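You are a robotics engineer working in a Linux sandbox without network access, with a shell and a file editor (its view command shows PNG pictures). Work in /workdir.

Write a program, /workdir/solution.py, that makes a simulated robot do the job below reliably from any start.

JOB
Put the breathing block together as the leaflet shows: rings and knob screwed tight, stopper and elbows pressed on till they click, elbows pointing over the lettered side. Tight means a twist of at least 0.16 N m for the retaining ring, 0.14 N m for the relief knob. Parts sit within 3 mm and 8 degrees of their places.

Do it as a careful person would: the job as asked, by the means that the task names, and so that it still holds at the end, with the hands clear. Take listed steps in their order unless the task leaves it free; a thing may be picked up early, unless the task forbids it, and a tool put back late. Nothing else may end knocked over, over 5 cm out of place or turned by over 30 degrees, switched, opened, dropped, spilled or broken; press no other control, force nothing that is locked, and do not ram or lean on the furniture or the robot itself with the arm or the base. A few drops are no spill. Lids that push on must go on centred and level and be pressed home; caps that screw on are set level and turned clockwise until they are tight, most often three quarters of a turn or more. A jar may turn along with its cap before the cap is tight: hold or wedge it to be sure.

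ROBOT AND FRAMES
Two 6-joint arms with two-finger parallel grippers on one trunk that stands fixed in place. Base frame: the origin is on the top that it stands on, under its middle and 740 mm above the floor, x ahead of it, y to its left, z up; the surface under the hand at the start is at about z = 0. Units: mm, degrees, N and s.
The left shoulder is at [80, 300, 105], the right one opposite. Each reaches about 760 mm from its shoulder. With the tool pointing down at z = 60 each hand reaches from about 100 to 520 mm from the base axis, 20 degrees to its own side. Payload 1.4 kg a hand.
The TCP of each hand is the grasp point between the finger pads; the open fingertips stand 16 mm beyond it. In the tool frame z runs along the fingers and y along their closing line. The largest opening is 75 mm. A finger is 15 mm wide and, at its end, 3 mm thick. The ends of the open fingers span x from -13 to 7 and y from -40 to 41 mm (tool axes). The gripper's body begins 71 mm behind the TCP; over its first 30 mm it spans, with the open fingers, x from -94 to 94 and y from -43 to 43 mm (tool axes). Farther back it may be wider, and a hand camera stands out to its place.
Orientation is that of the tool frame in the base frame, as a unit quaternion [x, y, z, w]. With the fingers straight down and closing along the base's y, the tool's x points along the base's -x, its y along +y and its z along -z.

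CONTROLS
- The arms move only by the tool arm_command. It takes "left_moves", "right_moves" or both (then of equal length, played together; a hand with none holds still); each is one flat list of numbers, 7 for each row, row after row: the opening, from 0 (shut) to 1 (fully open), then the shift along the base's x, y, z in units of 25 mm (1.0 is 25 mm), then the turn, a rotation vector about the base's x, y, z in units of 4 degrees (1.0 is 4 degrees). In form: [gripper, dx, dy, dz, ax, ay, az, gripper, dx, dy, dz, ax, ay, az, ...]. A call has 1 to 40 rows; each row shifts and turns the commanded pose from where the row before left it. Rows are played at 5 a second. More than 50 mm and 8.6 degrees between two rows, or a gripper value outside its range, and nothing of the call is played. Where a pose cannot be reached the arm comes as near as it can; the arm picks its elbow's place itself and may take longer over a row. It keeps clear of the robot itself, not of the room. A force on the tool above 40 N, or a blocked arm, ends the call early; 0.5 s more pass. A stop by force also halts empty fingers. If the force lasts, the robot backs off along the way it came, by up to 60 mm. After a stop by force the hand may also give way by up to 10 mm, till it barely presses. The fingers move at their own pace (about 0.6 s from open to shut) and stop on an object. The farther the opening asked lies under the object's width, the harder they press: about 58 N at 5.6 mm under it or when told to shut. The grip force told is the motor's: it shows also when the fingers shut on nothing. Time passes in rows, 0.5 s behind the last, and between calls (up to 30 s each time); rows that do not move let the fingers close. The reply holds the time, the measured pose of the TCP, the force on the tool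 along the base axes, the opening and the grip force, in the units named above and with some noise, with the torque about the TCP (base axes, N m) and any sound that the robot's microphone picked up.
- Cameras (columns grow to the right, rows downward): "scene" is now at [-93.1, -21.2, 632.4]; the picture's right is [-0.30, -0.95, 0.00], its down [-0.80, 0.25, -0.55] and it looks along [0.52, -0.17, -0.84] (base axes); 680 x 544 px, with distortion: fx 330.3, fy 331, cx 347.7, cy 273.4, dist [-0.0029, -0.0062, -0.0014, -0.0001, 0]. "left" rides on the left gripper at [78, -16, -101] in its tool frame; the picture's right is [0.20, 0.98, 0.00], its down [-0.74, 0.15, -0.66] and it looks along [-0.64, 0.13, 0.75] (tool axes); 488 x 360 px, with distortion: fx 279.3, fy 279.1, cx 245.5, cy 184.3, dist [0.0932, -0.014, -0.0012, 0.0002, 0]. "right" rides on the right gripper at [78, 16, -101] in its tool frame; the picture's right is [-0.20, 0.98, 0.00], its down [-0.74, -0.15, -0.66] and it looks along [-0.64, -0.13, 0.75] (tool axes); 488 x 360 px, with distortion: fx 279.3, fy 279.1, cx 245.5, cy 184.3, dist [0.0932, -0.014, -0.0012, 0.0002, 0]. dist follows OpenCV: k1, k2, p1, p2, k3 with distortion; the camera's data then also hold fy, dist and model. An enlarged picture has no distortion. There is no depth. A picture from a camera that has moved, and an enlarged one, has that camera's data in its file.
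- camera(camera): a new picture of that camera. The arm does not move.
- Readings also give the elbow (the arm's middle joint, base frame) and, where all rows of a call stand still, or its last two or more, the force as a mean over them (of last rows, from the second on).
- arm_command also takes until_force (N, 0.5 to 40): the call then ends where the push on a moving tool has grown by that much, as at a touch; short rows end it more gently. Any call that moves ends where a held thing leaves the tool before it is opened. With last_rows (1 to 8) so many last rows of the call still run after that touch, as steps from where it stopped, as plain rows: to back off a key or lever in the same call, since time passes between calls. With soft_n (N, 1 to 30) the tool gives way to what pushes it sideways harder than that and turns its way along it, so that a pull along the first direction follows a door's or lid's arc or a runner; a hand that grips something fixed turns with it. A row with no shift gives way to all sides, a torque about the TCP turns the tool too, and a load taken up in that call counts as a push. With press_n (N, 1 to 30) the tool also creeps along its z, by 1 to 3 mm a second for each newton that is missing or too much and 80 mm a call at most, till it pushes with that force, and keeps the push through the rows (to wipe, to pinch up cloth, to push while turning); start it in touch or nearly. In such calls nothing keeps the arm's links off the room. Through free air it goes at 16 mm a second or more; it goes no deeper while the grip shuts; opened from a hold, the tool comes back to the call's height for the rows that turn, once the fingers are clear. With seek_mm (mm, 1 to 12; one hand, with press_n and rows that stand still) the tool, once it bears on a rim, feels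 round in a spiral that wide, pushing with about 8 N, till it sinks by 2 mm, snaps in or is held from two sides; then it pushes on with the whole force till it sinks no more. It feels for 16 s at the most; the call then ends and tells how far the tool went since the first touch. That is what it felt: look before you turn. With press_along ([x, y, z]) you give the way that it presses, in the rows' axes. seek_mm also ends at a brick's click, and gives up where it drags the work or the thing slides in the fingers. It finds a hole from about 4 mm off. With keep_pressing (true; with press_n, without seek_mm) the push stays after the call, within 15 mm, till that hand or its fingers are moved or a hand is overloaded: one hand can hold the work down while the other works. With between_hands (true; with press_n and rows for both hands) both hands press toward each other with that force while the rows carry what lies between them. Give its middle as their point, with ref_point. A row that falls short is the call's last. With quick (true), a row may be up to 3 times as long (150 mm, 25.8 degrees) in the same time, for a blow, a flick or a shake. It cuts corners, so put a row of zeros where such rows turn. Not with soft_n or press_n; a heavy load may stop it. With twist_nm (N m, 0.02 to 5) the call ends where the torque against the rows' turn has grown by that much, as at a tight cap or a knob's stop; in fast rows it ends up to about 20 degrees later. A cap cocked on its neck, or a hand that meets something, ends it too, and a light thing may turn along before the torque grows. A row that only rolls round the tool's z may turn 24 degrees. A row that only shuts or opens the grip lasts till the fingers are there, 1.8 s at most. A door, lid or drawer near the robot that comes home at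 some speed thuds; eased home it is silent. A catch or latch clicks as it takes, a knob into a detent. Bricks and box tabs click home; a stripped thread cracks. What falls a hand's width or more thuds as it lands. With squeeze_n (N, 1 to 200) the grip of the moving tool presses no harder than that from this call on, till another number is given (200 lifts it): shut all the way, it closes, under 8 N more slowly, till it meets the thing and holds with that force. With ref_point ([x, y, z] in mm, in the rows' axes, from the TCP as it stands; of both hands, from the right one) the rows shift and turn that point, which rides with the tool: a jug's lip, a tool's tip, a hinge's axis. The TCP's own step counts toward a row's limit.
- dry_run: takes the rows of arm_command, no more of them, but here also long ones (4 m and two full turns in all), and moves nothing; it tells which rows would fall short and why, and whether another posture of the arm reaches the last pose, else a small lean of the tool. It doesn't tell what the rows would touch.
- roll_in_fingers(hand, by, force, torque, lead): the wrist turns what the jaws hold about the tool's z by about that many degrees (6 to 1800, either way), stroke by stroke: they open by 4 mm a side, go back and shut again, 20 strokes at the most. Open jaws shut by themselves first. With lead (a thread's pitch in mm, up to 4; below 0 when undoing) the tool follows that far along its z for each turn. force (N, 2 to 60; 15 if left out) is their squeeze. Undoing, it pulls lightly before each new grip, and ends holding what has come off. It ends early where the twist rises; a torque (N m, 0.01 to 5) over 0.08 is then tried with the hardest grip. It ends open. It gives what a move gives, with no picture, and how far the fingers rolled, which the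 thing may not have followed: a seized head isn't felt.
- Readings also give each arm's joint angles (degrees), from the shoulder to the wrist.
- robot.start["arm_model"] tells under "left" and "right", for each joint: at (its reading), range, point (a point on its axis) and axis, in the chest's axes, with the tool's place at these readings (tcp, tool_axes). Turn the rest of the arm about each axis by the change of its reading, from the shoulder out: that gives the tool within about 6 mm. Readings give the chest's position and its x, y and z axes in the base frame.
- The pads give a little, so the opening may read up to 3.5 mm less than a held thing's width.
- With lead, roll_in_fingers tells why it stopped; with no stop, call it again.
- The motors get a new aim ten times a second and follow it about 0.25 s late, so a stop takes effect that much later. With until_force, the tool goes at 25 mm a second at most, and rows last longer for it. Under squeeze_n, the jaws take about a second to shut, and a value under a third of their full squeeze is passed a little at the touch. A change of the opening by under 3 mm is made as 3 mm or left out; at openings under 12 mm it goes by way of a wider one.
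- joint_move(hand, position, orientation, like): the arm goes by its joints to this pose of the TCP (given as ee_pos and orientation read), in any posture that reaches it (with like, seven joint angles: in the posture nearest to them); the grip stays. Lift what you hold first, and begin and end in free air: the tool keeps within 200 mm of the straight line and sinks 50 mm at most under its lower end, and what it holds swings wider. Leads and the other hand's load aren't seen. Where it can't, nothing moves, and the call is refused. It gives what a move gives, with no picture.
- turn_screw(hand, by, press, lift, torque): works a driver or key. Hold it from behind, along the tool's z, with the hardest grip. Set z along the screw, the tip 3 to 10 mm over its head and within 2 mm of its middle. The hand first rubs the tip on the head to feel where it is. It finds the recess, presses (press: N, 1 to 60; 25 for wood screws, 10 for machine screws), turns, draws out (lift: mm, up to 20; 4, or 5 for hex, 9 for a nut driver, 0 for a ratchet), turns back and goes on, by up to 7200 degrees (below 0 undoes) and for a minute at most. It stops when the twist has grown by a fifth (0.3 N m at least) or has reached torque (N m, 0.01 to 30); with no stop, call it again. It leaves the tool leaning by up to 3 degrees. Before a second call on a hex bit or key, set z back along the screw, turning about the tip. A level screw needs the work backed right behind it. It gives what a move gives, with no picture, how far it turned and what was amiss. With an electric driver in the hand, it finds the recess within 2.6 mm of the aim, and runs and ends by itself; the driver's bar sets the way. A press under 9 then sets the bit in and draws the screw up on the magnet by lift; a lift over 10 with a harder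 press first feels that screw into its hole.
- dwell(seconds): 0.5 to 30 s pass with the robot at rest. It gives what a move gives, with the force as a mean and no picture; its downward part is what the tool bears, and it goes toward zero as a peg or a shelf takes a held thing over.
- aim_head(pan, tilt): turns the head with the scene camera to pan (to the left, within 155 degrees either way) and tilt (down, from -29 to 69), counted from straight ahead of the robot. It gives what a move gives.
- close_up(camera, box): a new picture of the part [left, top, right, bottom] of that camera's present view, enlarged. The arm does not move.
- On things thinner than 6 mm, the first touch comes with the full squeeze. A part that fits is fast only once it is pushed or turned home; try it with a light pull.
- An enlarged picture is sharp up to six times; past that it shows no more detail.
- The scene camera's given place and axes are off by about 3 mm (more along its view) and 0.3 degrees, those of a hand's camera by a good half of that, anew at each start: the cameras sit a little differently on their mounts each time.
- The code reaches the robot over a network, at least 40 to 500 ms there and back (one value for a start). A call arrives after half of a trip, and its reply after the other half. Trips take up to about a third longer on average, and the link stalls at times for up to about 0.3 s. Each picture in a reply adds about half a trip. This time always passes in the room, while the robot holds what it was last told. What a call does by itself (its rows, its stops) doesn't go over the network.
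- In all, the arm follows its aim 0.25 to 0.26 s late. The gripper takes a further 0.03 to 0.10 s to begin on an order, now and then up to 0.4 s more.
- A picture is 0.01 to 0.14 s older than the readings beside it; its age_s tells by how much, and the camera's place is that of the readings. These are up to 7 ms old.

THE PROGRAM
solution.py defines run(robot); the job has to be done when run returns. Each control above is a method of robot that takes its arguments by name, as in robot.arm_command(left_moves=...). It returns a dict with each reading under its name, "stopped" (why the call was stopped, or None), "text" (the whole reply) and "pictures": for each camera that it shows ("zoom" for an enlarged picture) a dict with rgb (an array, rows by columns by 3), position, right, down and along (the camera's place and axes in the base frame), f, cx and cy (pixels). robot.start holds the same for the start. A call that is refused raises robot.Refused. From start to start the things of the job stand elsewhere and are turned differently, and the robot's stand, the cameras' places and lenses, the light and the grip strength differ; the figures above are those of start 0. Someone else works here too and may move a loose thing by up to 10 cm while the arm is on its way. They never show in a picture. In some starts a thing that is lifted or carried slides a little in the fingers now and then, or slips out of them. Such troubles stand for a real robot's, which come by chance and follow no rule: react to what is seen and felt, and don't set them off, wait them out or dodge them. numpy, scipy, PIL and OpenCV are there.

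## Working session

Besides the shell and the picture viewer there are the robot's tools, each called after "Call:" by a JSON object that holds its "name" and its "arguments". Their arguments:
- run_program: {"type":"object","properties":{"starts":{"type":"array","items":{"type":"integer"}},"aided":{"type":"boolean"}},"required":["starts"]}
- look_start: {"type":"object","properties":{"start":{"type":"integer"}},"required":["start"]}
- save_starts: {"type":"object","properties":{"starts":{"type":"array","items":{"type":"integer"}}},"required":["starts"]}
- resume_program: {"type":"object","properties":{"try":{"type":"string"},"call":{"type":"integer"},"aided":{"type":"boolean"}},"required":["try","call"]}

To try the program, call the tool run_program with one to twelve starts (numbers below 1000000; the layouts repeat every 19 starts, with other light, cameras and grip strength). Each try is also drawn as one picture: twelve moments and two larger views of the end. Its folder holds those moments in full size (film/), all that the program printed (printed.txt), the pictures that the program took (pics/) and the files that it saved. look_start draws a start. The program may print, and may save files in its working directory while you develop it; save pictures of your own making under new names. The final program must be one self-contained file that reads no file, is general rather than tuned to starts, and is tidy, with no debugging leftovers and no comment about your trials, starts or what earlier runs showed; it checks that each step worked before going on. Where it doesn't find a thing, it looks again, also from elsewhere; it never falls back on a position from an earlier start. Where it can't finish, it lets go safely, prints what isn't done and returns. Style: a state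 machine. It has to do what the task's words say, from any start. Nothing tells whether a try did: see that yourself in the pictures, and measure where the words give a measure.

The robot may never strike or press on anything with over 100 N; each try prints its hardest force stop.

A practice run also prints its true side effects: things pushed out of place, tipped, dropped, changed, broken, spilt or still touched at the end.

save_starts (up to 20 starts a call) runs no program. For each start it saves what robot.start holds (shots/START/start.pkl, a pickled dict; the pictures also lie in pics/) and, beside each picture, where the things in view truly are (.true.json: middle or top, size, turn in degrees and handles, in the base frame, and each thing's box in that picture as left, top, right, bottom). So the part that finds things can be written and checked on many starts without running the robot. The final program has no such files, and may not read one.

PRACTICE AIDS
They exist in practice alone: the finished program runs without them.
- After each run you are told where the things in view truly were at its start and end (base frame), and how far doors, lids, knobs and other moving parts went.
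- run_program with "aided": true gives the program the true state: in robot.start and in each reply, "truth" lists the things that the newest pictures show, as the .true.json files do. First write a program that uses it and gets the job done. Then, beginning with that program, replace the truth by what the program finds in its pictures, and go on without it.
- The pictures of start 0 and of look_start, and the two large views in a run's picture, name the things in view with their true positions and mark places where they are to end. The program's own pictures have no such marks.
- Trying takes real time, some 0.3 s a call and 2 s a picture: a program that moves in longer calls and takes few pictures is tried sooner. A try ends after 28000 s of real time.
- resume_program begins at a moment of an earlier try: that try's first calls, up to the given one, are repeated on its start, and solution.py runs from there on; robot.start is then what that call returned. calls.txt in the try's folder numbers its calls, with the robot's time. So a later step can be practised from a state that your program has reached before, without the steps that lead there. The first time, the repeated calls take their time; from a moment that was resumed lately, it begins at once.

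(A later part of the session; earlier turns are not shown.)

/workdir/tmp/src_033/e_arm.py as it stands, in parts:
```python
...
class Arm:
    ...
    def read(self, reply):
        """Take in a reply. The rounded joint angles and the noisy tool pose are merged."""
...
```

Call:
{"name": "run_program", "arguments": {"starts": [115,117,124,130,127,118,119,128]}}

```text
start 115: the program ran to its end; ended at 1490 s after 833 calls; force stops 0; side effects: none; picture: runs/033_start115/film.png
truly, at the start (base frame, mm): breathing block middle [294.0, -121.0, 31.0], turned 6.0 degrees; valve seat middle [228.0, 61.0, 29.0], turned -74.0 degrees; valve disc middle [287.0, 76.0, 14.0], turned 30.0 degrees; valve dome middle [328.0, 281.0, 27.0], turned 67.0 degrees; flow sensor middle [173.0, 243.0, 22.0], turned -39.0 degrees; valve seat middle [300.0, -343.0, 29.0], turned -90.0 degrees; valve dome middle [376.0, -343.0, 27.0], turned -90.0 degrees; flow sensor middle [441.0, -513.0, 22.0], turned 175.0 degrees; relief poppet middle [350.0, 59.0, 24.0], turned -85.0 degrees; relief spring middle [350.0, 101.0, 23.0], turned -75.0 degrees; retaining ring middle [312.0, 149.0, 16.0], turned -156.0 degrees; hose elbow middle [263.0, 226.0, 27.0], turned -70.0 degrees; retaining ring middle [378.0, -428.0, 16.0], turned -90.0 degrees; hose elbow middle [380.0, -505.0, 27.0], turned -90.0 degrees; relief knob middle [454.0, -350.0, 24.0], turned -90.0 degrees; port stopper middle [385.0, -236.0, 11.0], turned 167.0 degrees
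truly, at the end (base frame, mm): breathing block middle [294.0, -120.0, 31.0], turned 7.0 degrees; valve seat middle [291.0, -91.0, 61.0], turned -98.0 degrees; valve disc middle [209.0, -101.0, 72.0], turned 54.0 degrees; valve dome middle [291.0, -91.0, 69.0], turned -7.0 degrees; flow sensor middle [218.0, -172.0, 54.0], turned 76.0 degrees; valve seat middle [209.0, -101.0, 61.0], turned -53.0 degrees; valve disc middle [290.0, -91.0, 72.0], turned -63.0 degrees; valve dome middle [209.0, -100.0, 69.0], turned -43.0 degrees; flow sensor middle [299.0, -163.0, 54.0], turned -158.0 degrees; retaining ring middle [291.0, -91.0, 55.0], turned -117.0 degrees; hose elbow middle [219.0, -182.0, 59.0], turned 7.0 degrees; retaining ring middle [210.0, -100.0, 55.0], turned 140.0 degrees; hose elbow middle [300.0, -173.0, 59.0], turned 6.0 degrees; relief knob middle [372.0, -81.0, 66.0], turned -29.0 degrees; port stopper middle [381.0, -153.0, 52.0], turned -84.0 degrees

start 117: the program ran to its end; ended at 1843 s after 948 calls; force stops 0; side effects: none; picture: runs/033_start117/film.png
truly, at the start (base frame, mm): breathing block middle [404.0, -125.0, 31.0], turned -153.0 degrees; valve seat middle [191.0, 2.0, 29.0], turned -57.0 degrees; valve disc middle [295.0, 167.0, 14.0], turned 68.0 degrees; valve dome middle [281.0, 28.0, 27.0], turned -38.0 degrees; flow sensor middle [212.0, 231.0, 22.0], turned 118.0 degrees; valve seat middle [488.0, -360.0, 29.0], turned -56.0 degrees; valve disc middle [683.0, -332.0, 14.0], turned -3.0 degrees; valve dome middle [551.0, -317.0, 27.0], turned -56.0 degrees; flow sensor middle [553.0, -437.0, 22.0], turned 116.0 degrees; relief poppet middle [233.0, 189.0, 24.0], turned 67.0 degrees; relief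 spring middle [266.0, 127.0, 23.0], turned 84.0 degrees; retaining ring middle [195.0, 102.0, 16.0], turned -142.0 degrees; hose elbow middle [146.0, 190.0, 27.0], turned -143.0 degrees; retaining ring middle [615.0, -377.0, 16.0], turned -135.0 degrees; hose elbow middle [634.0, -481.0, 27.0], turned 65.0 degrees; relief knob middle [609.0, -285.0, 24.0], turned 8.0 degrees
truly, at the end (base frame, mm): breathing block middle [404.0, -125.0, 31.0], turned -153.0 degrees; valve seat middle [417.0, -152.0, 61.0], turned -30.0 degrees; valve disc middle [418.0, -153.0, 72.0], turned 65.0 degrees; valve dome middle [418.0, -152.0, 69.0], turned -56.0 degrees; valve seat middle [491.0, -115.0, 61.0], turned -30.0 degrees; valve disc middle [491.0, -115.0, 72.0], turned -75.0 degrees; valve dome middle [492.0, -115.0, 69.0], turned -30.0 degrees; retaining ring middle [418.0, -152.0, 55.0], turned -24.0 degrees; hose elbow middle [454.0, -41.0, 59.0], turned -152.0 degrees; retaining ring middle [491.0, -115.0, 55.0], turned -59.0 degrees; hose elbow middle [380.0, -78.0, 59.0], turned -153.0 degrees; relief knob middle [345.0, -189.0, 66.0], turned 12.0 degrees; port stopper middle [312.0, -125.0, 52.0], turned -154.0 degrees

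start 124: the program ran to its end; ended at 1717 s after 914 calls; force stops 0; side effects: none; picture: runs/033_start124/film.png
truly, at the start (base frame, mm): breathing block middle [316.0, -133.0, 31.0], turned -91.0 degrees; valve seat middle [451.0, 177.0, 29.0], turned -64.0 degrees; valve disc middle [302.0, 203.0, 14.0], turned -112.0 degrees; valve dome middle [332.0, 77.0, 27.0], turned -31.0 degrees; flow sensor middle [322.0, 255.0, 22.0], turned -22.0 degrees; valve seat middle [377.0, -461.0, 29.0], turned 109.0 degrees; valve disc middle [222.0, -448.0, 14.0], turned 59.0 degrees; valve dome middle [379.0, -536.0, 27.0], turned 156.0 degrees; flow sensor middle [427.0, -456.0, 14.0], turned 86.0 degrees; relief poppet middle [414.0, 107.0, 24.0], turned 82.0 degrees; relief spring middle [404.0, 263.0, 23.0], turned -88.0 degrees; retaining ring middle [377.0, 179.0, 16.0], turned -112.0 degrees; hose elbow middle [483.0, 258.0, 27.0], turned 145.0 degrees; retaining ring middle [299.0, -445.0, 16.0], turned -97.0 degrees; hose elbow middle [275.0, -534.0, 27.0], turned 56.0 degrees; relief knob middle [384.0, -377.0, 24.0], turned -97.0 degrees
truly, at the end (base frame, mm): breathing block middle [317.0, -133.0, 31.0], turned -91.0 degrees; valve seat middle [348.0, -52.0, 61.0], turned -98.0 degrees; valve disc middle [348.0, -52.0, 72.0], turned -105.0 degrees; valve dome middle [347.0, -52.0, 69.0], turned -42.0 degrees; valve seat middle [346.0, -134.0, 61.0], turned 148.0 degrees; valve disc middle [347.0, -133.0, 72.0], turned 129.0 degrees; valve dome middle [346.0, -133.0, 69.0], turned -135.0 degrees; retaining ring middle [348.0, -52.0, 55.0], turned -99.0 degrees; hose elbow middle [265.0, -50.0, 59.0], turned -91.0 degrees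; retaining ring middle [347.0, -134.0, 55.0], turned 49.0 degrees; hose elbow middle [264.0, -132.0, 59.0], turned -92.0 degrees; relief knob middle [345.0, -216.0, 66.0], turned -60.0 degrees; port stopper middle [273.0, -214.0, 52.0], turned -127.0 degrees

start 130: the program ran to its end; ended at 1660 s after 815 calls; force stops 0; side effects: none; picture: runs/033_start130/film.png
truly, at the start (base frame, mm): breathing block middle [247.0, -217.0, 31.0], turned -92.0 degrees; valve seat middle [310.0, 189.0, 29.0], turned -32.0 degrees; valve disc middle [269.0, 21.0, 14.0], turned 23.0 degrees; valve dome middle [339.0, 3.0, 27.0], turned 34.0 degrees; flow sensor middle [433.0, 149.0, 22.0], turned -61.0 degrees; valve seat middle [146.0, -417.0, 29.0], turned -102.0 degrees; valve disc middle [129.0, -495.0, 14.0], turned -102.0 degrees; flow sensor middle [134.0, -587.0, 22.0], turned 110.0 degrees; relief poppet middle [400.0, -47.0, 24.0], turned -12.0 degrees; relief spring middle [394.0, 81.0, 23.0], turned -13.0 degrees; retaining ring middle [324.0, 90.0, 16.0], turned 62.0 degrees; hose elbow middle [384.0, 173.0, 27.0], turned -45.0 degrees; retaining ring middle [204.0, -516.0, 16.0], turned -102.0 degrees; hose elbow middle [232.0, -586.0, 27.0], turned 72.0 degrees; breathing block leaflet middle [529.0, -255.0, 133.0], turned -102.0 degrees; block valve tray middle [338.0, 87.0, 7.0], turned -109.0 degrees
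truly, at the end (base frame, mm): breathing block middle [246.0, -217.0, 31.0], turned -92.0 degrees; valve seat middle [279.0, -136.0, 61.0], turned -75.0 degrees; valve disc middle [276.0, -219.0, 72.0], turned -18.0 degrees; valve dome middle [279.0, -136.0, 69.0], turned 22.0 degrees; valve seat middle [276.0, -218.0, 61.0], turned -95.0 degrees; valve disc middle [280.0, -137.0, 72.0], turned -27.0 degrees; valve dome middle [276.0, -218.0, 69.0], turned -14.0 degrees; relief poppet middle [273.0, -300.0, 56.0], turned -44.0 degrees; retaining ring middle [276.0, -218.0, 55.0], turned 116.0 degrees; hose elbow middle [197.0, -133.0, 59.0], turned -92.0 degrees; retaining ring middle [280.0, -136.0, 55.0], turned 92.0 degrees; hose elbow middle [194.0, -214.0, 59.0], turned -93.0 degrees; relief knob middle [273.0, -300.0, 66.0], turned 100.0 degrees; port stopper middle [201.0, -297.0, 52.0], turned -55.0 degrees

start 127: the program ran to its end; ended at 1770 s after 925 calls; force stops 0; side effects: none; picture: runs/033_start127/film.png
truly, at the start (base frame, mm): breathing block middle [302.0, 4.0, 31.0], turned 132.0 degrees; valve seat middle [325.0, 194.0, 29.0], turned -71.0 degrees; valve disc middle [524.0, 344.0, 14.0], turned -141.0 degrees; valve dome middle [406.0, 165.0, 27.0], turned -85.0 degrees; flow sensor middle [368.0, 373.0, 22.0], turned -108.0 degrees; valve seat middle [212.0, -314.0, 29.0], turned 172.0 degrees; valve disc middle [251.0, -200.0, 14.0], turned -169.0 degrees; valve dome middle [308.0, -206.0, 27.0], turned -103.0 degrees; flow sensor middle [433.0, -325.0, 8.0], turned -102.0 degrees; relief poppet middle [579.0, 250.0, 8.0], turned -118.0 degrees; relief spring middle [474.0, 288.0, 23.0], turned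 -77.0 degrees; retaining ring middle [430.0, 355.0, 16.0], turned 78.0 degrees; hose elbow middle [346.0, 284.0, 27.0], turned 57.0 degrees; retaining ring middle [291.0, -300.0, 16.0], turned -16.0 degrees; hose elbow middle [319.0, -389.0, 27.0], turned -94.0 degrees; relief knob middle [395.0, -217.0, 24.0], turned -143.0 degrees
truly, at the end (base frame, mm): breathing block middle [302.0, 4.0, 31.0], turned 132.0 degrees; valve seat middle [280.0, -16.0, 61.0], turned -100.0 degrees; valve disc middle [280.0, -15.0, 72.0], turned 173.0 degrees; valve dome middle [280.0, -16.0, 69.0], turned -113.0 degrees; valve seat middle [335.0, -77.0, 61.0], turned -86.0 degrees; valve disc middle [336.0, -77.0, 72.0], turned 162.0 degrees; valve dome middle [335.0, -77.0, 69.0], turned -92.0 degrees; flow sensor middle [389.0, -28.0, 54.0], turned 112.0 degrees; retaining ring middle [280.0, -16.0, 55.0], turned 69.0 degrees; hose elbow middle [341.0, 40.0, 59.0], turned 132.0 degrees; retaining ring middle [335.0, -77.0, 55.0], turned 118.0 degrees; hose elbow middle [396.0, -21.0, 59.0], turned 133.0 degrees; relief knob middle [225.0, 45.0, 66.0], turned -90.0 degrees; port stopper middle [278.0, 93.0, 52.0], turned 141.0 degrees

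start 118: the program ran to its end; ended at 1367 s after 803 calls; force stops 0; side effects: none; picture: runs/033_start118/film.png
truly, at the start (base frame, mm): breathing block middle [314.0, -6.0, 31.0], turned -6.0 degrees; valve seat middle [279.0, 212.0, 29.0], turned -92.0 degrees; valve disc middle [453.0, 282.0, 14.0], turned 74.0 degrees; valve dome middle [295.0, 398.0, 27.0], turned 120.0 degrees; flow sensor middle [330.0, 123.0, 8.0], turned -12.0 degrees; valve seat middle [269.0, -248.0, 29.0], turned -91.0 degrees; valve disc middle [286.0, -340.0, 14.0], turned -68.0 degrees; valve dome middle [350.0, -222.0, 27.0], turned -113.0 degrees; flow sensor middle [287.0, -385.0, 22.0], turned -92.0 degrees; relief poppet middle [406.0, 200.0, 24.0], turned -91.0 degrees; relief spring middle [443.0, 326.0, 23.0], turned -29.0 degrees; retaining ring middle [360.0, 271.0, 16.0], turned 103.0 degrees; hose elbow middle [435.0, 388.0, 27.0], turned 113.0 degrees; retaining ring middle [345.0, -335.0, 16.0], turned -91.0 degrees; hose elbow middle [332.0, -442.0, 27.0], turned -38.0 degrees; relief knob middle [436.0, -250.0, 24.0], turned -128.0 degrees
truly, at the end (base frame, mm): breathing block middle [314.0, -6.0, 31.0], turned -6.0 degrees; valve seat middle [235.0, 32.0, 61.0], turned -169.0 degrees; valve disc middle [236.0, 32.0, 72.0], turned 36.0 degrees; valve dome middle [235.0, 32.0, 69.0], turned 66.0 degrees; flow sensor middle [228.0, -40.0, 54.0], turned -147.0 degrees; valve seat middle [317.0, 23.0, 61.0], turned -57.0 degrees; valve disc middle [317.0, 22.0, 72.0], turned -25.0 degrees; valve dome middle [317.0, 23.0, 69.0], turned -89.0 degrees; retaining ring middle [236.0, 32.0, 55.0], turned 132.0 degrees; hose elbow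 middle [308.0, -59.0, 59.0], turned -6.0 degrees; retaining ring middle [317.0, 23.0, 55.0], turned 63.0 degrees; hose elbow middle [227.0, -50.0, 59.0], turned -6.0 degrees; relief knob middle [399.0, 15.0, 66.0], turned -75.0 degrees; port stopper middle [391.0, -57.0, 52.0], turned -95.0 degrees

start 119: the program ran to its end; ended at 1492 s after 806 calls; force stops 0; side effects: none; picture: runs/033_start119/film.png
truly, at the start (base frame, mm): breathing block middle [305.0, 20.0, 31.0], turned -179.0 degrees; valve seat middle [354.0, 193.0, 29.0], turned -45.0 degrees; valve disc middle [325.0, 346.0, 14.0], turned -104.0 degrees; valve dome middle [462.0, 198.0, 27.0], turned -124.0 degrees; flow sensor middle [344.0, 467.0, 8.0], turned -11.0 degrees; valve seat middle [253.0, -287.0, 29.0], turned -101.0 degrees; valve disc middle [298.0, -354.0, 14.0], turned 108.0 degrees; valve dome middle [349.0, -214.0, 27.0], turned 178.0 degrees; flow sensor middle [256.0, -243.0, 22.0], turned 10.0 degrees; relief poppet middle [497.0, 374.0, 24.0], turned 7.0 degrees; relief spring middle [487.0, 334.0, 23.0], turned 72.0 degrees; retaining ring middle [387.0, 303.0, 16.0], turned -96.0 degrees; hose elbow middle [397.0, 380.0, 27.0], turned -96.0 degrees; retaining ring middle [322.0, -294.0, 16.0], turned -100.0 degrees; hose elbow middle [412.0, -398.0, 27.0], turned 102.0 degrees; relief knob middle [410.0, -232.0, 24.0], turned -100.0 degrees
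truly, at the end (base frame, mm): breathing block middle [305.0, 20.0, 31.0], turned -179.0 degrees; valve seat middle [305.0, -11.0, 61.0], turned -75.0 degrees; valve disc middle [387.0, -10.0, 72.0], turned -156.0 degrees; valve dome middle [387.0, -10.0, 69.0], turned -152.0 degrees; valve seat middle [387.0, -10.0, 61.0], turned -108.0 degrees; valve disc middle [305.0, -11.0, 72.0], turned 177.0 degrees; valve dome middle [305.0, -10.0, 69.0], turned -133.0 degrees; flow sensor middle [304.0, 62.0, 54.0], turned 87.0 degrees; retaining ring middle [387.0, -9.0, 55.0], turned -64.0 degrees; hose elbow middle [386.0, 73.0, 59.0], turned -179.0 degrees; retaining ring middle [305.0, -10.0, 55.0], turned 48.0 degrees; hose elbow middle [304.0, 72.0, 59.0], turned -179.0 degrees; relief knob middle [223.0, -12.0, 66.0], turned -44.0 degrees; port stopper middle [222.0, 60.0, 52.0], turned 137.0 degrees

start 128: the program ran to its end; ended at 1745 s after 808 calls; force stops 0; side effects: none; picture: runs/033_start128/film.png
truly, at the start (base frame, mm): breathing block middle [318.0, -202.0, 31.0], turned 130.0 degrees; valve seat middle [238.0, 28.0, 29.0], turned -7.0 degrees; valve disc middle [235.0, 83.0, 14.0], turned -90.0 degrees; valve dome middle [311.0, -21.0, 27.0], turned 149.0 degrees; flow sensor middle [462.0, 154.0, 8.0], turned -90.0 degrees; valve seat middle [239.0, -428.0, 29.0], turned -92.0 degrees; valve disc middle [236.0, -508.0, 14.0], turned -92.0 degrees; valve dome middle [315.0, -431.0, 27.0], turned -92.0 degrees; flow sensor middle [232.0, -606.0, 22.0], turned -97.0 degrees; relief poppet middle [417.0, 1.0, 24.0], turned 11.0 degrees; relief spring middle [381.0, 176.0, 23.0], turned 95.0 degrees; retaining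 ring middle [313.0, 87.0, 16.0], turned -90.0 degrees; hose elbow middle [248.0, 140.0, 27.0], turned 172.0 degrees; retaining ring middle [318.0, -506.0, 16.0], turned -4.0 degrees; hose elbow middle [288.0, -600.0, 27.0], turned -124.0 degrees; relief knob middle [392.0, -442.0, 24.0], turned -92.0 degrees
truly, at the end (base frame, mm): breathing block middle [318.0, -202.0, 31.0], turned 130.0 degrees; valve seat middle [295.0, -221.0, 61.0], turned -16.0 degrees; valve disc middle [295.0, -221.0, 72.0], turned -50.0 degrees; valve dome middle [295.0, -222.0, 69.0], turned 97.0 degrees; valve seat middle [348.0, -283.0, 61.0], turned -60.0 degrees; valve disc middle [348.0, -283.0, 72.0], turned -30.0 degrees; valve dome middle [348.0, -284.0, 69.0], turned -52.0 degrees; flow sensor middle [350.0, -174.0, 54.0], turned -17.0 degrees; relief poppet middle [242.0, -158.0, 56.0], turned 11.0 degrees; retaining ring middle [348.0, -284.0, 55.0], turned -63.0 degrees; hose elbow middle [358.0, -168.0, 59.0], turned 131.0 degrees; retaining ring middle [295.0, -221.0, 55.0], turned 154.0 degrees; hose elbow middle [411.0, -230.0, 59.0], turned 131.0 degrees; relief knob middle [242.0, -159.0, 66.0], turned -23.0 degrees; port stopper middle [297.0, -112.0, 52.0], turned 113.0 degrees
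```

```bash
cd /workdir; cat > dev/s2.sh <<'EOF'
#!/bin/bash
python3 dev/summ.py $1 $2 | sed 's/<![0-9]* INJECT[^>]*> \(THUD \)*<![0-9]* CARRY: dropped>/DROP/g; s/APPROACH: [a-z]* [a-z]* is not where it was/moved/g; s/GRASP: fingers are \([0-9]*\) mm[^>]*/w\1/g; s/GRASP: fingers met[^>]*/met/g; s/stopped in row[^>]*held thing left[^>]*/slip/g; s/TEXT[^>]*short by/short/g; s/The breathing block is put together./OK/'
EOF
chmod +x dev/s2.sh; dev/s2.sh 033 | cut -c1-1100
```

```text
033_start115 FINISH call 833 t 1488.90 real 2008 cpu 114 mb 339 
   seat>R7:1 seat>L12:2 disc>R10:1 disc>R7:1 dome>R7:1 dome>L15:2 ring>R7:3 (0.63,1085) ring>R17:5 [held 1.14 #83 d5] (0.59,1100) popp>R15:1 spri>R17:1 knob>R7:4 (0.60,1166) sens>R12:1 sens>L-12:8 elbo>R12:1 elbo~L10:8 elbo>R10:2 stop~R47:45 stop~R-22:8 stop>R10:1 <!833 OK>
033_start117 FINISH call 948 t 1841.20 real 2333 cpu 124 mb 376 
   seat>R17:1 seat>R7:3 disc>R17:5 disc>R42:10 <!162 CARRY: slip> disc>R17:1 dome>R12:1 dome>R20:2 ring>R2:6 (0.77,1091) ring>R27:8 (0.56,1097) popp>R25:5 spri>R12:2 knob>R25:6 (0.51,1181) sens>R20:2 sens>L20:3 elbo>R35:9 elbo~L-10:11 elbo>L25:3 stop~R52:11 <!807 w0> stop~R52:11 <!831 SET_DOWN: slip> stop>R10:1 [part 0.50 #178] [part 0.44 #179] <!842 moved> stop~R47:47 stop~R35:8 stop>R10:1 <!948 OK>
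033_start118 FINISH call 803 t 1365.60 real 1876 cpu 101 mb 330 
   seat>L7:1 [part 0.06 #5 d17] <!50 moved> seat>R10:1 seat>L7:1 disc>R12:1 disc>L7:2 dome>L7:1 dome>R12:1 ring>L7:3 (0.66,1100) ring>R5:3 (0.54,1112) popp>L15:1 spri>L15:1 knob>R17:6 (0.58,1166) sens>R10:1 sens~L50:16 sens>L5:1 elbo>L15:2 elbo>R7:2 stop>R10:2 <!803 OK>
033_start119 FINISH call 806 t 1490.50 real 2021 cpu 113 mb 339 
   seat>L12:1 <!70 Lifting to try again: valve seat stands 10 mm high.> seat>R17:2 disc>R12:1 disc>L17:1 dome>R12:1 dome>L17:1 ring>R5:4 (0.91,1085) ring>L20:6 (0.71,1091) popp>L15:2 [part 0.08 #98 d12] <!424 moved> popp>L10:2 spri>L12:2 knob>R10:3 (0.58,1181) <!582 TEXT right hand out of reach, approached as far as arm can: row 1 (row 1: arm can't take that pose from this posture; s> sens>R15:1 sens~L47:19 sens>L12:1 elbo>L15:1 elbo>R17:2 stop>R7:2 <!806 OK>
033_start124 FINISH call 914 t 1714.60 real 2210 cpu 115 mb 336 
   seat>R10:1 seat>L15:1 disc>R10:0 disc>L17:1 <!159 CARRY: slip> disc>L17:1 dome>R12:1 dome>R15:1 ring>R7:3 (0.63,1088) ring>L20:6 (0.81,1109) popp>R25:2 spri>L37:6 [block 0.43 #109 d4] <!493 Lifting to try again: relief spring stands 28 mm high.> <!503 Lifting to try again: relief spring stands 18 mm high.> knob>R5:3 (0.55,1172) sens>L10:1 sens>R10:2 elbo~R10:8 elbo>R7:1 elbo~L17:10 elbo>L15:2 stop~R5:38 stop~R50:11 stop>R7:1 <!914 OK>
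033_start127 FINISH call 925 t 1768.80 real 2448 cpu 356 mb 362 
   seat>L10:1 seat>R10:2 disc>R10:1 disc>L15:2 dome>R12:1 dome>L12:1 ring>R5:3 (0.89,1091) ring>L7:4 <!335 LIFT: slip> ring>L5:4 (1.04,1103) popp~L22:49 popp~R50:18 popp>R7:2 spri>L12:1 <!528 LIFT: slip> spri>L12:1 knob>R10:5 (0.51,1166) <!645 TEXT right hand out of reach, approached as far as arm can: row 1 (row 1: arm can't take that pose from this posture; s> sens>L10:1 sens~R47:19 sens>R12:1 elbo>L7:3 elbo~R7:9 [part 0.56 #211] <!798 LIFT: slip> elbo~R22:8 elbo>R15:2 stop>R12:2 <!896 Lifting to try again: port stopper stands 8 mm high.> <!925 OK>
033_start128 FINISH call 808 t 1743.10 real 2554 cpu 491 mb 334 
   seat>R10:1 seat>R5:1 disc>R7:0 disc>R5:3 dome>R10:0 dome>R10:1 ring>R5:3 (0.61,1092) ring>R10:4 (1.06,1086) popp>R15:1 spri>R30:4 [held 1.04 #136 d4] knob>R7:3 (0.61,1169) sens>R10:2 sens~L50:17 sens>R7:1 elbo>R12:3 elbo~R12:8 elbo>R10:1 stop>R10:2 <!782 Lifting to try again: port stopper stands 8 mm high.> <!808 OK>
033_start130 FINISH call 815 t 1658.20 real 2263 cpu 265 mb 333 
   seat>R7:2 seat>L15:2 [block 0.43 #27 d4] disc>R10:1 disc>R10:1 dome>R10:1 dome>R15:1 [block 0.25 #86] [block 0.25 #89] ring>R5:3 (0.82,1100) ring>R15:4 (0.92,1085) popp>R12:1 spri>R20:2 knob>R7:4 (0.54,1163) sens>R10:1 sens>R32:6 <!623 Lifting to try again: flow sensor stands 12 mm high.> elbo>R32:6 elbo~R12:9 elbo>R7:3 stop~R2:12 [part 0.56 #229] stop>R7:2 <!815 OK>
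```

```bash
cd /workdir && grep -h "knob reads" runs/0{24,25,27,28,29,31,32,33}*/notes.txt runs/026*/printed.txt 2>/dev/null | awk '{print $(NF-5)":"$(NF-1)}' | tr '\n' ' '; echo; for r in 031_start109 031_start98 033_start128; do grep -B14 "knob reads" runs/$r/notes.txt | cut -c1-140; done
```

```text
0.62:1084 0.52:1166 1.13:1088 0.63:1087 0.79:1093 0.58:1093 0.53:1094 0.47:1163 0.66:1166 0.51:1169 0.64:1169 0.52:1166 0.60:1166 0.53:1166 0.58:1173 0.56:1169 0.51:1176 0.60:1163 0.56:1179 0.57:1163 1.22:1110 0.60:1092 0.55:1176 0.52:1178 0.61:1091 0.56:1169 0.53:1169 0.57:1163 0.51:1163 0.55:1163 0.86:1142 0.60:1166 0.51:1181 0.58:1166 0.58:1181 0.55:1172 0.51:1166 0.61:1169 0.54:1163 0.55:1169 0.52:1163 0.62:1166 0.54:1163 0.57:1162 0.54:1166 0.52:1166 0.77:1130 
    [1.5 1.7 51.0] F [1.0 0.4 6.6] M 0.14 spin -50 w 42.70  
    [1.9 0.5 50.8] F [-0.5 -0.2 6.1] M 0.02 spin -120 w 42.70  
    [1.8 0.3 50.7] F [0.9 1.1 5.3] M 0.08 spin -170 w 42.80  
    [1.8 0.2 50.7] F [-0.2 1.3 5.2] M 0.05 spin -180 w 42.80  
    [-1.4 0.6 49.7] F [0.7 0.5 0.3] M 0.02 spin -190 w 53.80  
    [-0.7 1.4 51.6] F [-1.3 -0.4 -0.1] M -0.04 spin -190 w 53.80  
    [-0.8 0.6 51.5] F [3.5 1.7 1.5] M -0.06 spin 19 w 42.90  
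    [-0.7 0.5 50.8] F [-1.3 -1.1 7.4] M 0.08 spin 19 w 42.90  
    [-1.3 0.9 50.9] F [-4.2 -3.8 2.4] M 0.13 spin 9 w 42.90  
    [-1.6 1.4 50.8] F [-3.6 0.6 4.2] M 0.22 spin 0 w 42.90  
    [-1.2 1.6 50.7] F [2.3 0.9 7.2] M 0.26 spin -10 w 42.90  
    [-1.3 1.8 50.8] F [3.7 0.1 4.7] M 0.27 spin -13 w 42.90  
    [-1.6 1.9 50.7] F [4.5 2.6 7.2] M 0.31 spin -16 w 42.90  
    [-2.1 1.9 50.5] F [-3.0 0.8 5.0] M 0.60 spin -19 w 42.90  
>> The relief knob reads 0.60 N m after 1092 degrees.
    [-0.9 -0.5 51.7] F [-2.6 -0.3 -1.5] M -0.03 spin 79 w 54.10  
    [0.1 -0.7 51.7] F [0.3 0.3 0.3] M -0.07 spin 249 w 42.50  
    [-0.2 -1.2 51.2] F [1.8 -2.2 6.2] M 0.05 spin 249 w 42.50  
    [-0.4 -0.9 51.1] F [-0.4 -2.1 7.2] M 0.07 spin 239 w 42.50  
    [-0.5 -0.3 51.0] F [-1.3 -1.9 7.4] M 0.06 spin 229 w 42.50  
    [-0.5 0.0 51.3] F [-1.0 -0.3 5.7] M 0.12 spin 219 w 42.50  
    [-0.5 0.5 51.2] F [-0.2 -1.1 7.5] M 0.17 spin 209 w 42.50  
    [-0.6 0.1 51.1] F [1.8 -3.0 7.3] M 0.18 spin 199 w 42.50  
    [-0.5 0.4 51.1] F [-0.1 -1.9 5.9] M 0.26 spin 196 w 42.50  
    [-0.5 0.5 51.1] F [1.4 -0.9 5.6] M 0.23 spin 193 w 42.50  
    [-0.3 0.7 51.0] F [0.2 -1.6 8.1] M 0.25 spin 190 w 42.50  
    [-0.5 0.8 51.0] F [-0.3 -1.5 10.2] M 0.28 spin 187 w 42.50  
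    [-0.4 0.8 50.9] F [1.6 -2.3 10.1] M 0.26 spin 184 w 42.50  
    [-0.5 1.1 50.9] F [-0.6 -4.9 4.6] M 0.61 spin 181 w 42.50  
>> The relief knob reads 0.61 N m after 1091 degrees.
    [-0.4 -0.9 49.3] F [-4.3 -0.3 -0.1] M 0.05 spin -27 w 42.80  
    [-0.3 -0.9 49.4] F [0.6 -0.4 -0.2] M 0.12 spin -33 w 42.80  
    [-0.4 -1.0 49.2] F [-3.8 -2.9 1.2] M 0.09 spin -39 w 42.80  
    [-0.7 -1.0 49.0] F [-3.5 1.3 2.7] M 0.09 spin -45 w 42.80  
    [-0.6 -1.2 48.9] F [-3.6 1.0 1.8] M 0.07 spin -51 w 42.80  
    [-0.9 -1.3 49.0] F [-3.8 1.7 -0.1] M 0.04 spin -57 w 42.80  
    [-1.0 -1.3 49.0] F [-4.6 1.9 0.2] M 0.07 spin -63 w 42.80  
    [-1.1 -1.2 49.0] F [-3.1 2.3 -0.3] M 0.10 spin -69 w 42.80  
    [-1.1 -1.2 49.0] F [-2.9 1.6 0.2] M 0.09 spin -75 w 42.80  
    [-1.3 -1.2 49.0] F [0.4 3.5 1.9] M 0.14 spin -81 w 42.80  
    [-1.6 -1.3 49.0] F [0.7 4.9 2.2] M 0.28 spin -87 w 42.80  
    [-1.7 -1.3 49.0] F [-2.0 3.8 -0.1] M 0.35 spin -93 w 42.80  
    [-1.8 -1.2 49.0] F [-2.9 3.3 0.2] M 0.46 spin -96 w 42.80  
    [-1.7 -1.1 49.0] F [0.5 2.3 1.2] M 0.61 spin -99 w 42.80  
>> The relief knob reads 0.61 N m after 1169 degrees.
```

```bash
cd /workdir && cat > tmp/kn1.py <<'EOF'
import re,sys,glob
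for f in sys.argv[2:]:
    L=open('runs/%s/notes.txt'%f).read().split('\n')
    for i,l in enumerate(L):
        if sys.argv[1]+' reads' in l:
            s=max(k for k in range(i) if L[k].startswith('SCREW')); o=[]; T=0; prev=None
            rows=[re.match(r'\s*\[(\S+) (\S+) (\S+)\] F \[(\S+) (\S+) (\S+)\] M (\S+) spin (\S+) w (\S+)(.*)',x) for x in L[s+1:i]]
            rows=[r for r in rows if r]; w0=float(rows[0][9])
            for r,n in zip(rows,rows[1:]+[None]):
                d=int(r[8])-int(n[8]) if n else 3
                if float(r[9])<w0+3 and d>0: T+=d; o.append('%d:%s/%s/%.0f%s'%(T,r[7].replace('0.','.'),r[3],float(r[6]),'!'+r[10].strip()[:12] if r[10].strip() else ''))
            print(f,' '.join(o))
EOF
python3 tmp/kn1.py knob 031_start109 031_start98 033_start128 033_start115 033_start124; python3 tmp/kn1.py ring 033_start128 033_start118
```

```text
031_start109 70:.08/55.0/-2 140:.08/55.0/-4 210:.04/54.3/4 279:.08/55.2/7 349:.09/54.9/1 419:.07/54.5/7 488:.06/54.5/5 558:.08/53.9/9 628:.08/53.4/4 697:.10/53.0/4 767:.07/52.7/8 837:.02/52.1/4 906:.05/51.7/2 976:.14/51.0/7 1026:.02/50.8/6 1036:.08/50.7/5 1046:.05/50.7/5 1056:.08/50.8/7 1065:.13/50.9/2 1075:.22/50.8/4 1078:.26/50.7/7 1081:.27/50.8/5 1084:.31/50.7/7 1087:.60/50.5/5
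031_start98 71:.07/56.5/3 141:.07/55.8/2 171:.06/55.8/-1 241:.10/56.3/7 311:.11/55.5/7 341:.10/55.3/5 411:.04/54.6/4 481:.06/54.0/3 511:.08/53.9/3 581:.06/53.9/6 651:.07/53.3/5 681:.06/53.1/3 751:.08/52.2/2 821:.09/51.3/1 851:.05/50.9/2 921:.03/51.5/7 991:.08/51.1/4 1021:.05/50.8/3 1031:.05/51.2/6 1041:.07/51.1/7 1051:.06/51.0/7 1061:.12/51.3/6 1071:.17/51.2/8 1074:.18/51.1/7 1077:.26/51.1/6 1080:.23/51.1/6 1083:.25/51.0/8 1086:.28/51.0/10 1089:.26/50.9/10 1092:.61/50.9/5
033_start128 69:.02/56.2/4 139:.04/55.7/6 209:.07/55.0/1 278:.08/55.1/8 348:.10/54.5/8 418:.06/54.2/7 487:.10/53.1/3 557:.07/52.1/8 627:.03/51.7/7 696:.07/51.1/7 766:.09/50.7/6 836:.05/49.9/8 905:.08/49.9/6 975:.05/48.9/6 1036:.09/48.4/6 1042:.09/48.5/2 1048:.07/49.2/9 1054:.07/49.5/5 1060:.05/49.4/4 1065:.05/49.5/0 1071:.06/49.5/1 1077:.06/49.4/0 1083:.06/49.6/-1 1089:.10/49.6/1 1095:.05/49.3/-0 1101:.12/49.4/-0 1107:.09/49.2/1 1113:.09/49.0/3 1119:.07/48.9/2 1125:.04/49.0/-0 1131:.07/49.0/0 1137:.10/49.0/-0 1143:.09/49.0/0 1149:.14/49.0/2 1155:.28/49.0/2 1158:.35/49.0/-0 1161:.46/49.0/0 1164:.61/49.0/1
033_start115 71:.06/56.1/5 140:.07/55.7/5 210:.03/54.7/6 280:.02/53.5/-0 349:.07/53.3/3 419:.01/52.6/4 489:.06/51.9/-0 558:.07/51.6/2 628:.05/50.8/1 698:.09/50.8/0 767:.03/50.5/2 837:.01/49.9/1 907:.05/49.7/-1 976:.05/49.5/4 1036:.05/49.4/2 1042:.03/49.3/3 1048:.03/48.8/0 1054:.03/48.8/1 1060:.04/48.6/1 1066:.06/48.5/0 1072:.06/48.4/1 1078:.04/48.7/-0 1084:.04/48.6/0 1090:.05/48.5/6 1096:.03/48.3/4 1102:.10/48.5/1 1108:.06/48.6/0 1114:.06/48.5/0 1120:.03/48.4/0 1126:.05/48.4/0 1132:.09/48.4/-0 1138:.07/48.3/-1 1144:.09/48.3/0 1150:.21/48.2/5 1153:.27/48.4/0 1156:.38/48.3/2 1159:.50/48.4/2 1162:.60/48.3/3
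033_start124 71:.10/56.0/2 141:.06/55.7/4 210:.03/55.2/3 280:.08/54.5/2 350:.04/53.9/7 419:.04/53.4/7 489:.01/53.2/1 559:.06/52.7/8 628:.05/52.2/2 698:.06/52.1/5 768:.07/51.6/8 837:.06/51.0/5 907:.03/50.9/2 977:.05/50.6/3 1037:.08/49.8/6 1043:.10/50.1/5 1049:.05/50.0/9 1055:.07/50.3/7 1061:.05/50.1/7 1067:.04/50.3/8 1073:.08/50.2/5 1079:.06/50.0/5 1085:.02/50.1/10 1091:.03/50.1/7 1097:.05/50.1/8 1103:.03/49.9/4 1109:.05/49.9/4 1115:.05/49.9/6 1121:.10/49.8/7 1127:.06/49.9/7 1133:.07/49.8/5 1139:.07/49.7/5 1145:.06/49.6/6 1151:.08/49.6/6 1157:.14/49.7/4 1163:.34/49.8/2 1166:.43/49.8/3 1169:.55/49.8/6
033_start128 70:.06/53.3/2 140:.10/52.6/5 210:.09/52.1/1 279:.08/51.6/2 349:.10/51.2/5 419:.05/50.6/2 488:.07/50.0/3 558:.06/49.6/4 628:.07/49.0/3 697:.06/48.0/2 767:.07/47.3/8 837:.07/46.9/3 906:.10/46.5/8 976:.07/46.1/4 1035:.03/45.4/2 1041:.09/45.4/3 1046:.06/45.1/7 1052:.05/44.6/4 1058:.07/44.5/3 1064:.05/44.6/4 1070:.05/44.4/2 1075:.05/44.4/2 1081:.32/44.2/2 1084:.37/44.1/3 1087:.61/44.2/0
033_start128 71:.05/52.0/-0 141:.09/51.8/4 211:.06/51.6/4 281:.07/52.1/6 351:.06/51.9/8 421:.06/51.2/8 491:.05/50.9/5 561:.12/50.5/7 631:.08/50.2/7 701:.05/49.7/4 771:.10/49.1/8 841:.09/48.4/10 911:.05/48.2/3 981:.08/47.7/2 1040:.06/47.0/5 1046:.10/47.1/7 1051:.08/46.8/10 1057:.08/47.2/3 1063:.18/47.0/6 1066:.19/47.1/9 1069:.28/47.0/6 1072:.28/46.9/7 1075:.32/46.8/6 1078:.34/46.9/6 1081:.35/46.9/6 1084:.50/46.8/9 1087:1.06/46.7/8
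033_start118 69:.09/52.8/1 139:.05/52.7/0 189:.09/52.2/3 258:.01/51.5/1 328:.05/51.5/1 378:.08/51.1/2 447:.08/51.2/-1 517:.03/50.9/3 567:.09/50.0/2 636:.04/50.9/7 706:.11/50.2/11 756:.12/49.5/7 825:.07/47.1/3 895:.05/46.7/1 945:.05/46.6/-1 1014:.05/47.4/3 1034:.08/47.6/6 1040:.11/47.4/3 1046:.02/47.6/7 1052:.09/47.5/4 1058:.14/47.5/6 1064:.19/47.3/5 1067:.25/47.3/2 1070:.31/47.3/4 1073:.08/47.3/3 1076:.09/47.4/1 1079:.08/47.4/4 1082:.07/47.1/6 1085:.09/47.1/0 1088:.32/47.0/7 1091:.19/47.2/3 1094:.66/46.9/2
033_start118 71:.03/53.1/1 141:.05/52.8/6 210:.07/51.1/6 280:.07/51.9/-1 350:.05/51.9/4 419:.04/50.3/1 489:.11/49.0/0 559:.07/49.0/1 628:.08/47.7/3 698:.09/48.5/0 768:.06/48.0/-0 837:.07/47.1/0 907:.07/47.2/-0 977:.04/46.8/2 1036:.04/45.7/3 1042:.04/45.5/2 1048:.06/46.4/1 1054:.05/46.5/0 1060:.06/46.5/-0 1066:.04/46.3/-0 1072:.06/46.2/1 1078:.19/46.3/-0 1081:.06/46.2/-1 1084:.08/46.2/-0 1087:.08/46.3/-0 1090:.09/46.4/-0 1093:.07/46.2/1 1096:.05/46.3/2 1099:.07/46.2/-0 1102:.05/46.2/0 1105:.54/46.4/0
```

```bash
cd /workdir; ls; ls src dev; wc -l src/* dev/core.py; cat build.sh; cat solution.py | head -40
```

```text
build.sh
dev
pics
runs
shots
solution.py
src
start0
tmp
dev:
__pycache__
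core.py
dbg.py
ed.py
ex.py
exp1.py
exp2.py
inject.py
inject2.py
inject3.py
kin.py
log.sh
mont.py
s2.sh
show.sh
summ.py
tail.sh
tools.py
vis.py
wrapper.py

src:
a_geometry.py
b_shapes.py
c_vision.py
d_parts.py
e_arm.py
f_bench.py
g_survey.py
h_plan.py
i_job.py
    98 src/a_geometry.py
   146 src/b_shapes.py
   261 src/c_vision.py
   119 src/d_parts.py
   238 src/e_arm.py
   161 src/f_bench.py
   303 src/g_survey.py
   263 src/h_plan.py
   491 src/i_job.py
  2080 dev/core.py
  4160 total
#!/bin/bash
cd /workdir; cat src/*.py > dev/core.py
import sys; sys.path.insert(0,'/workdir/dev')
from dbg import run
```

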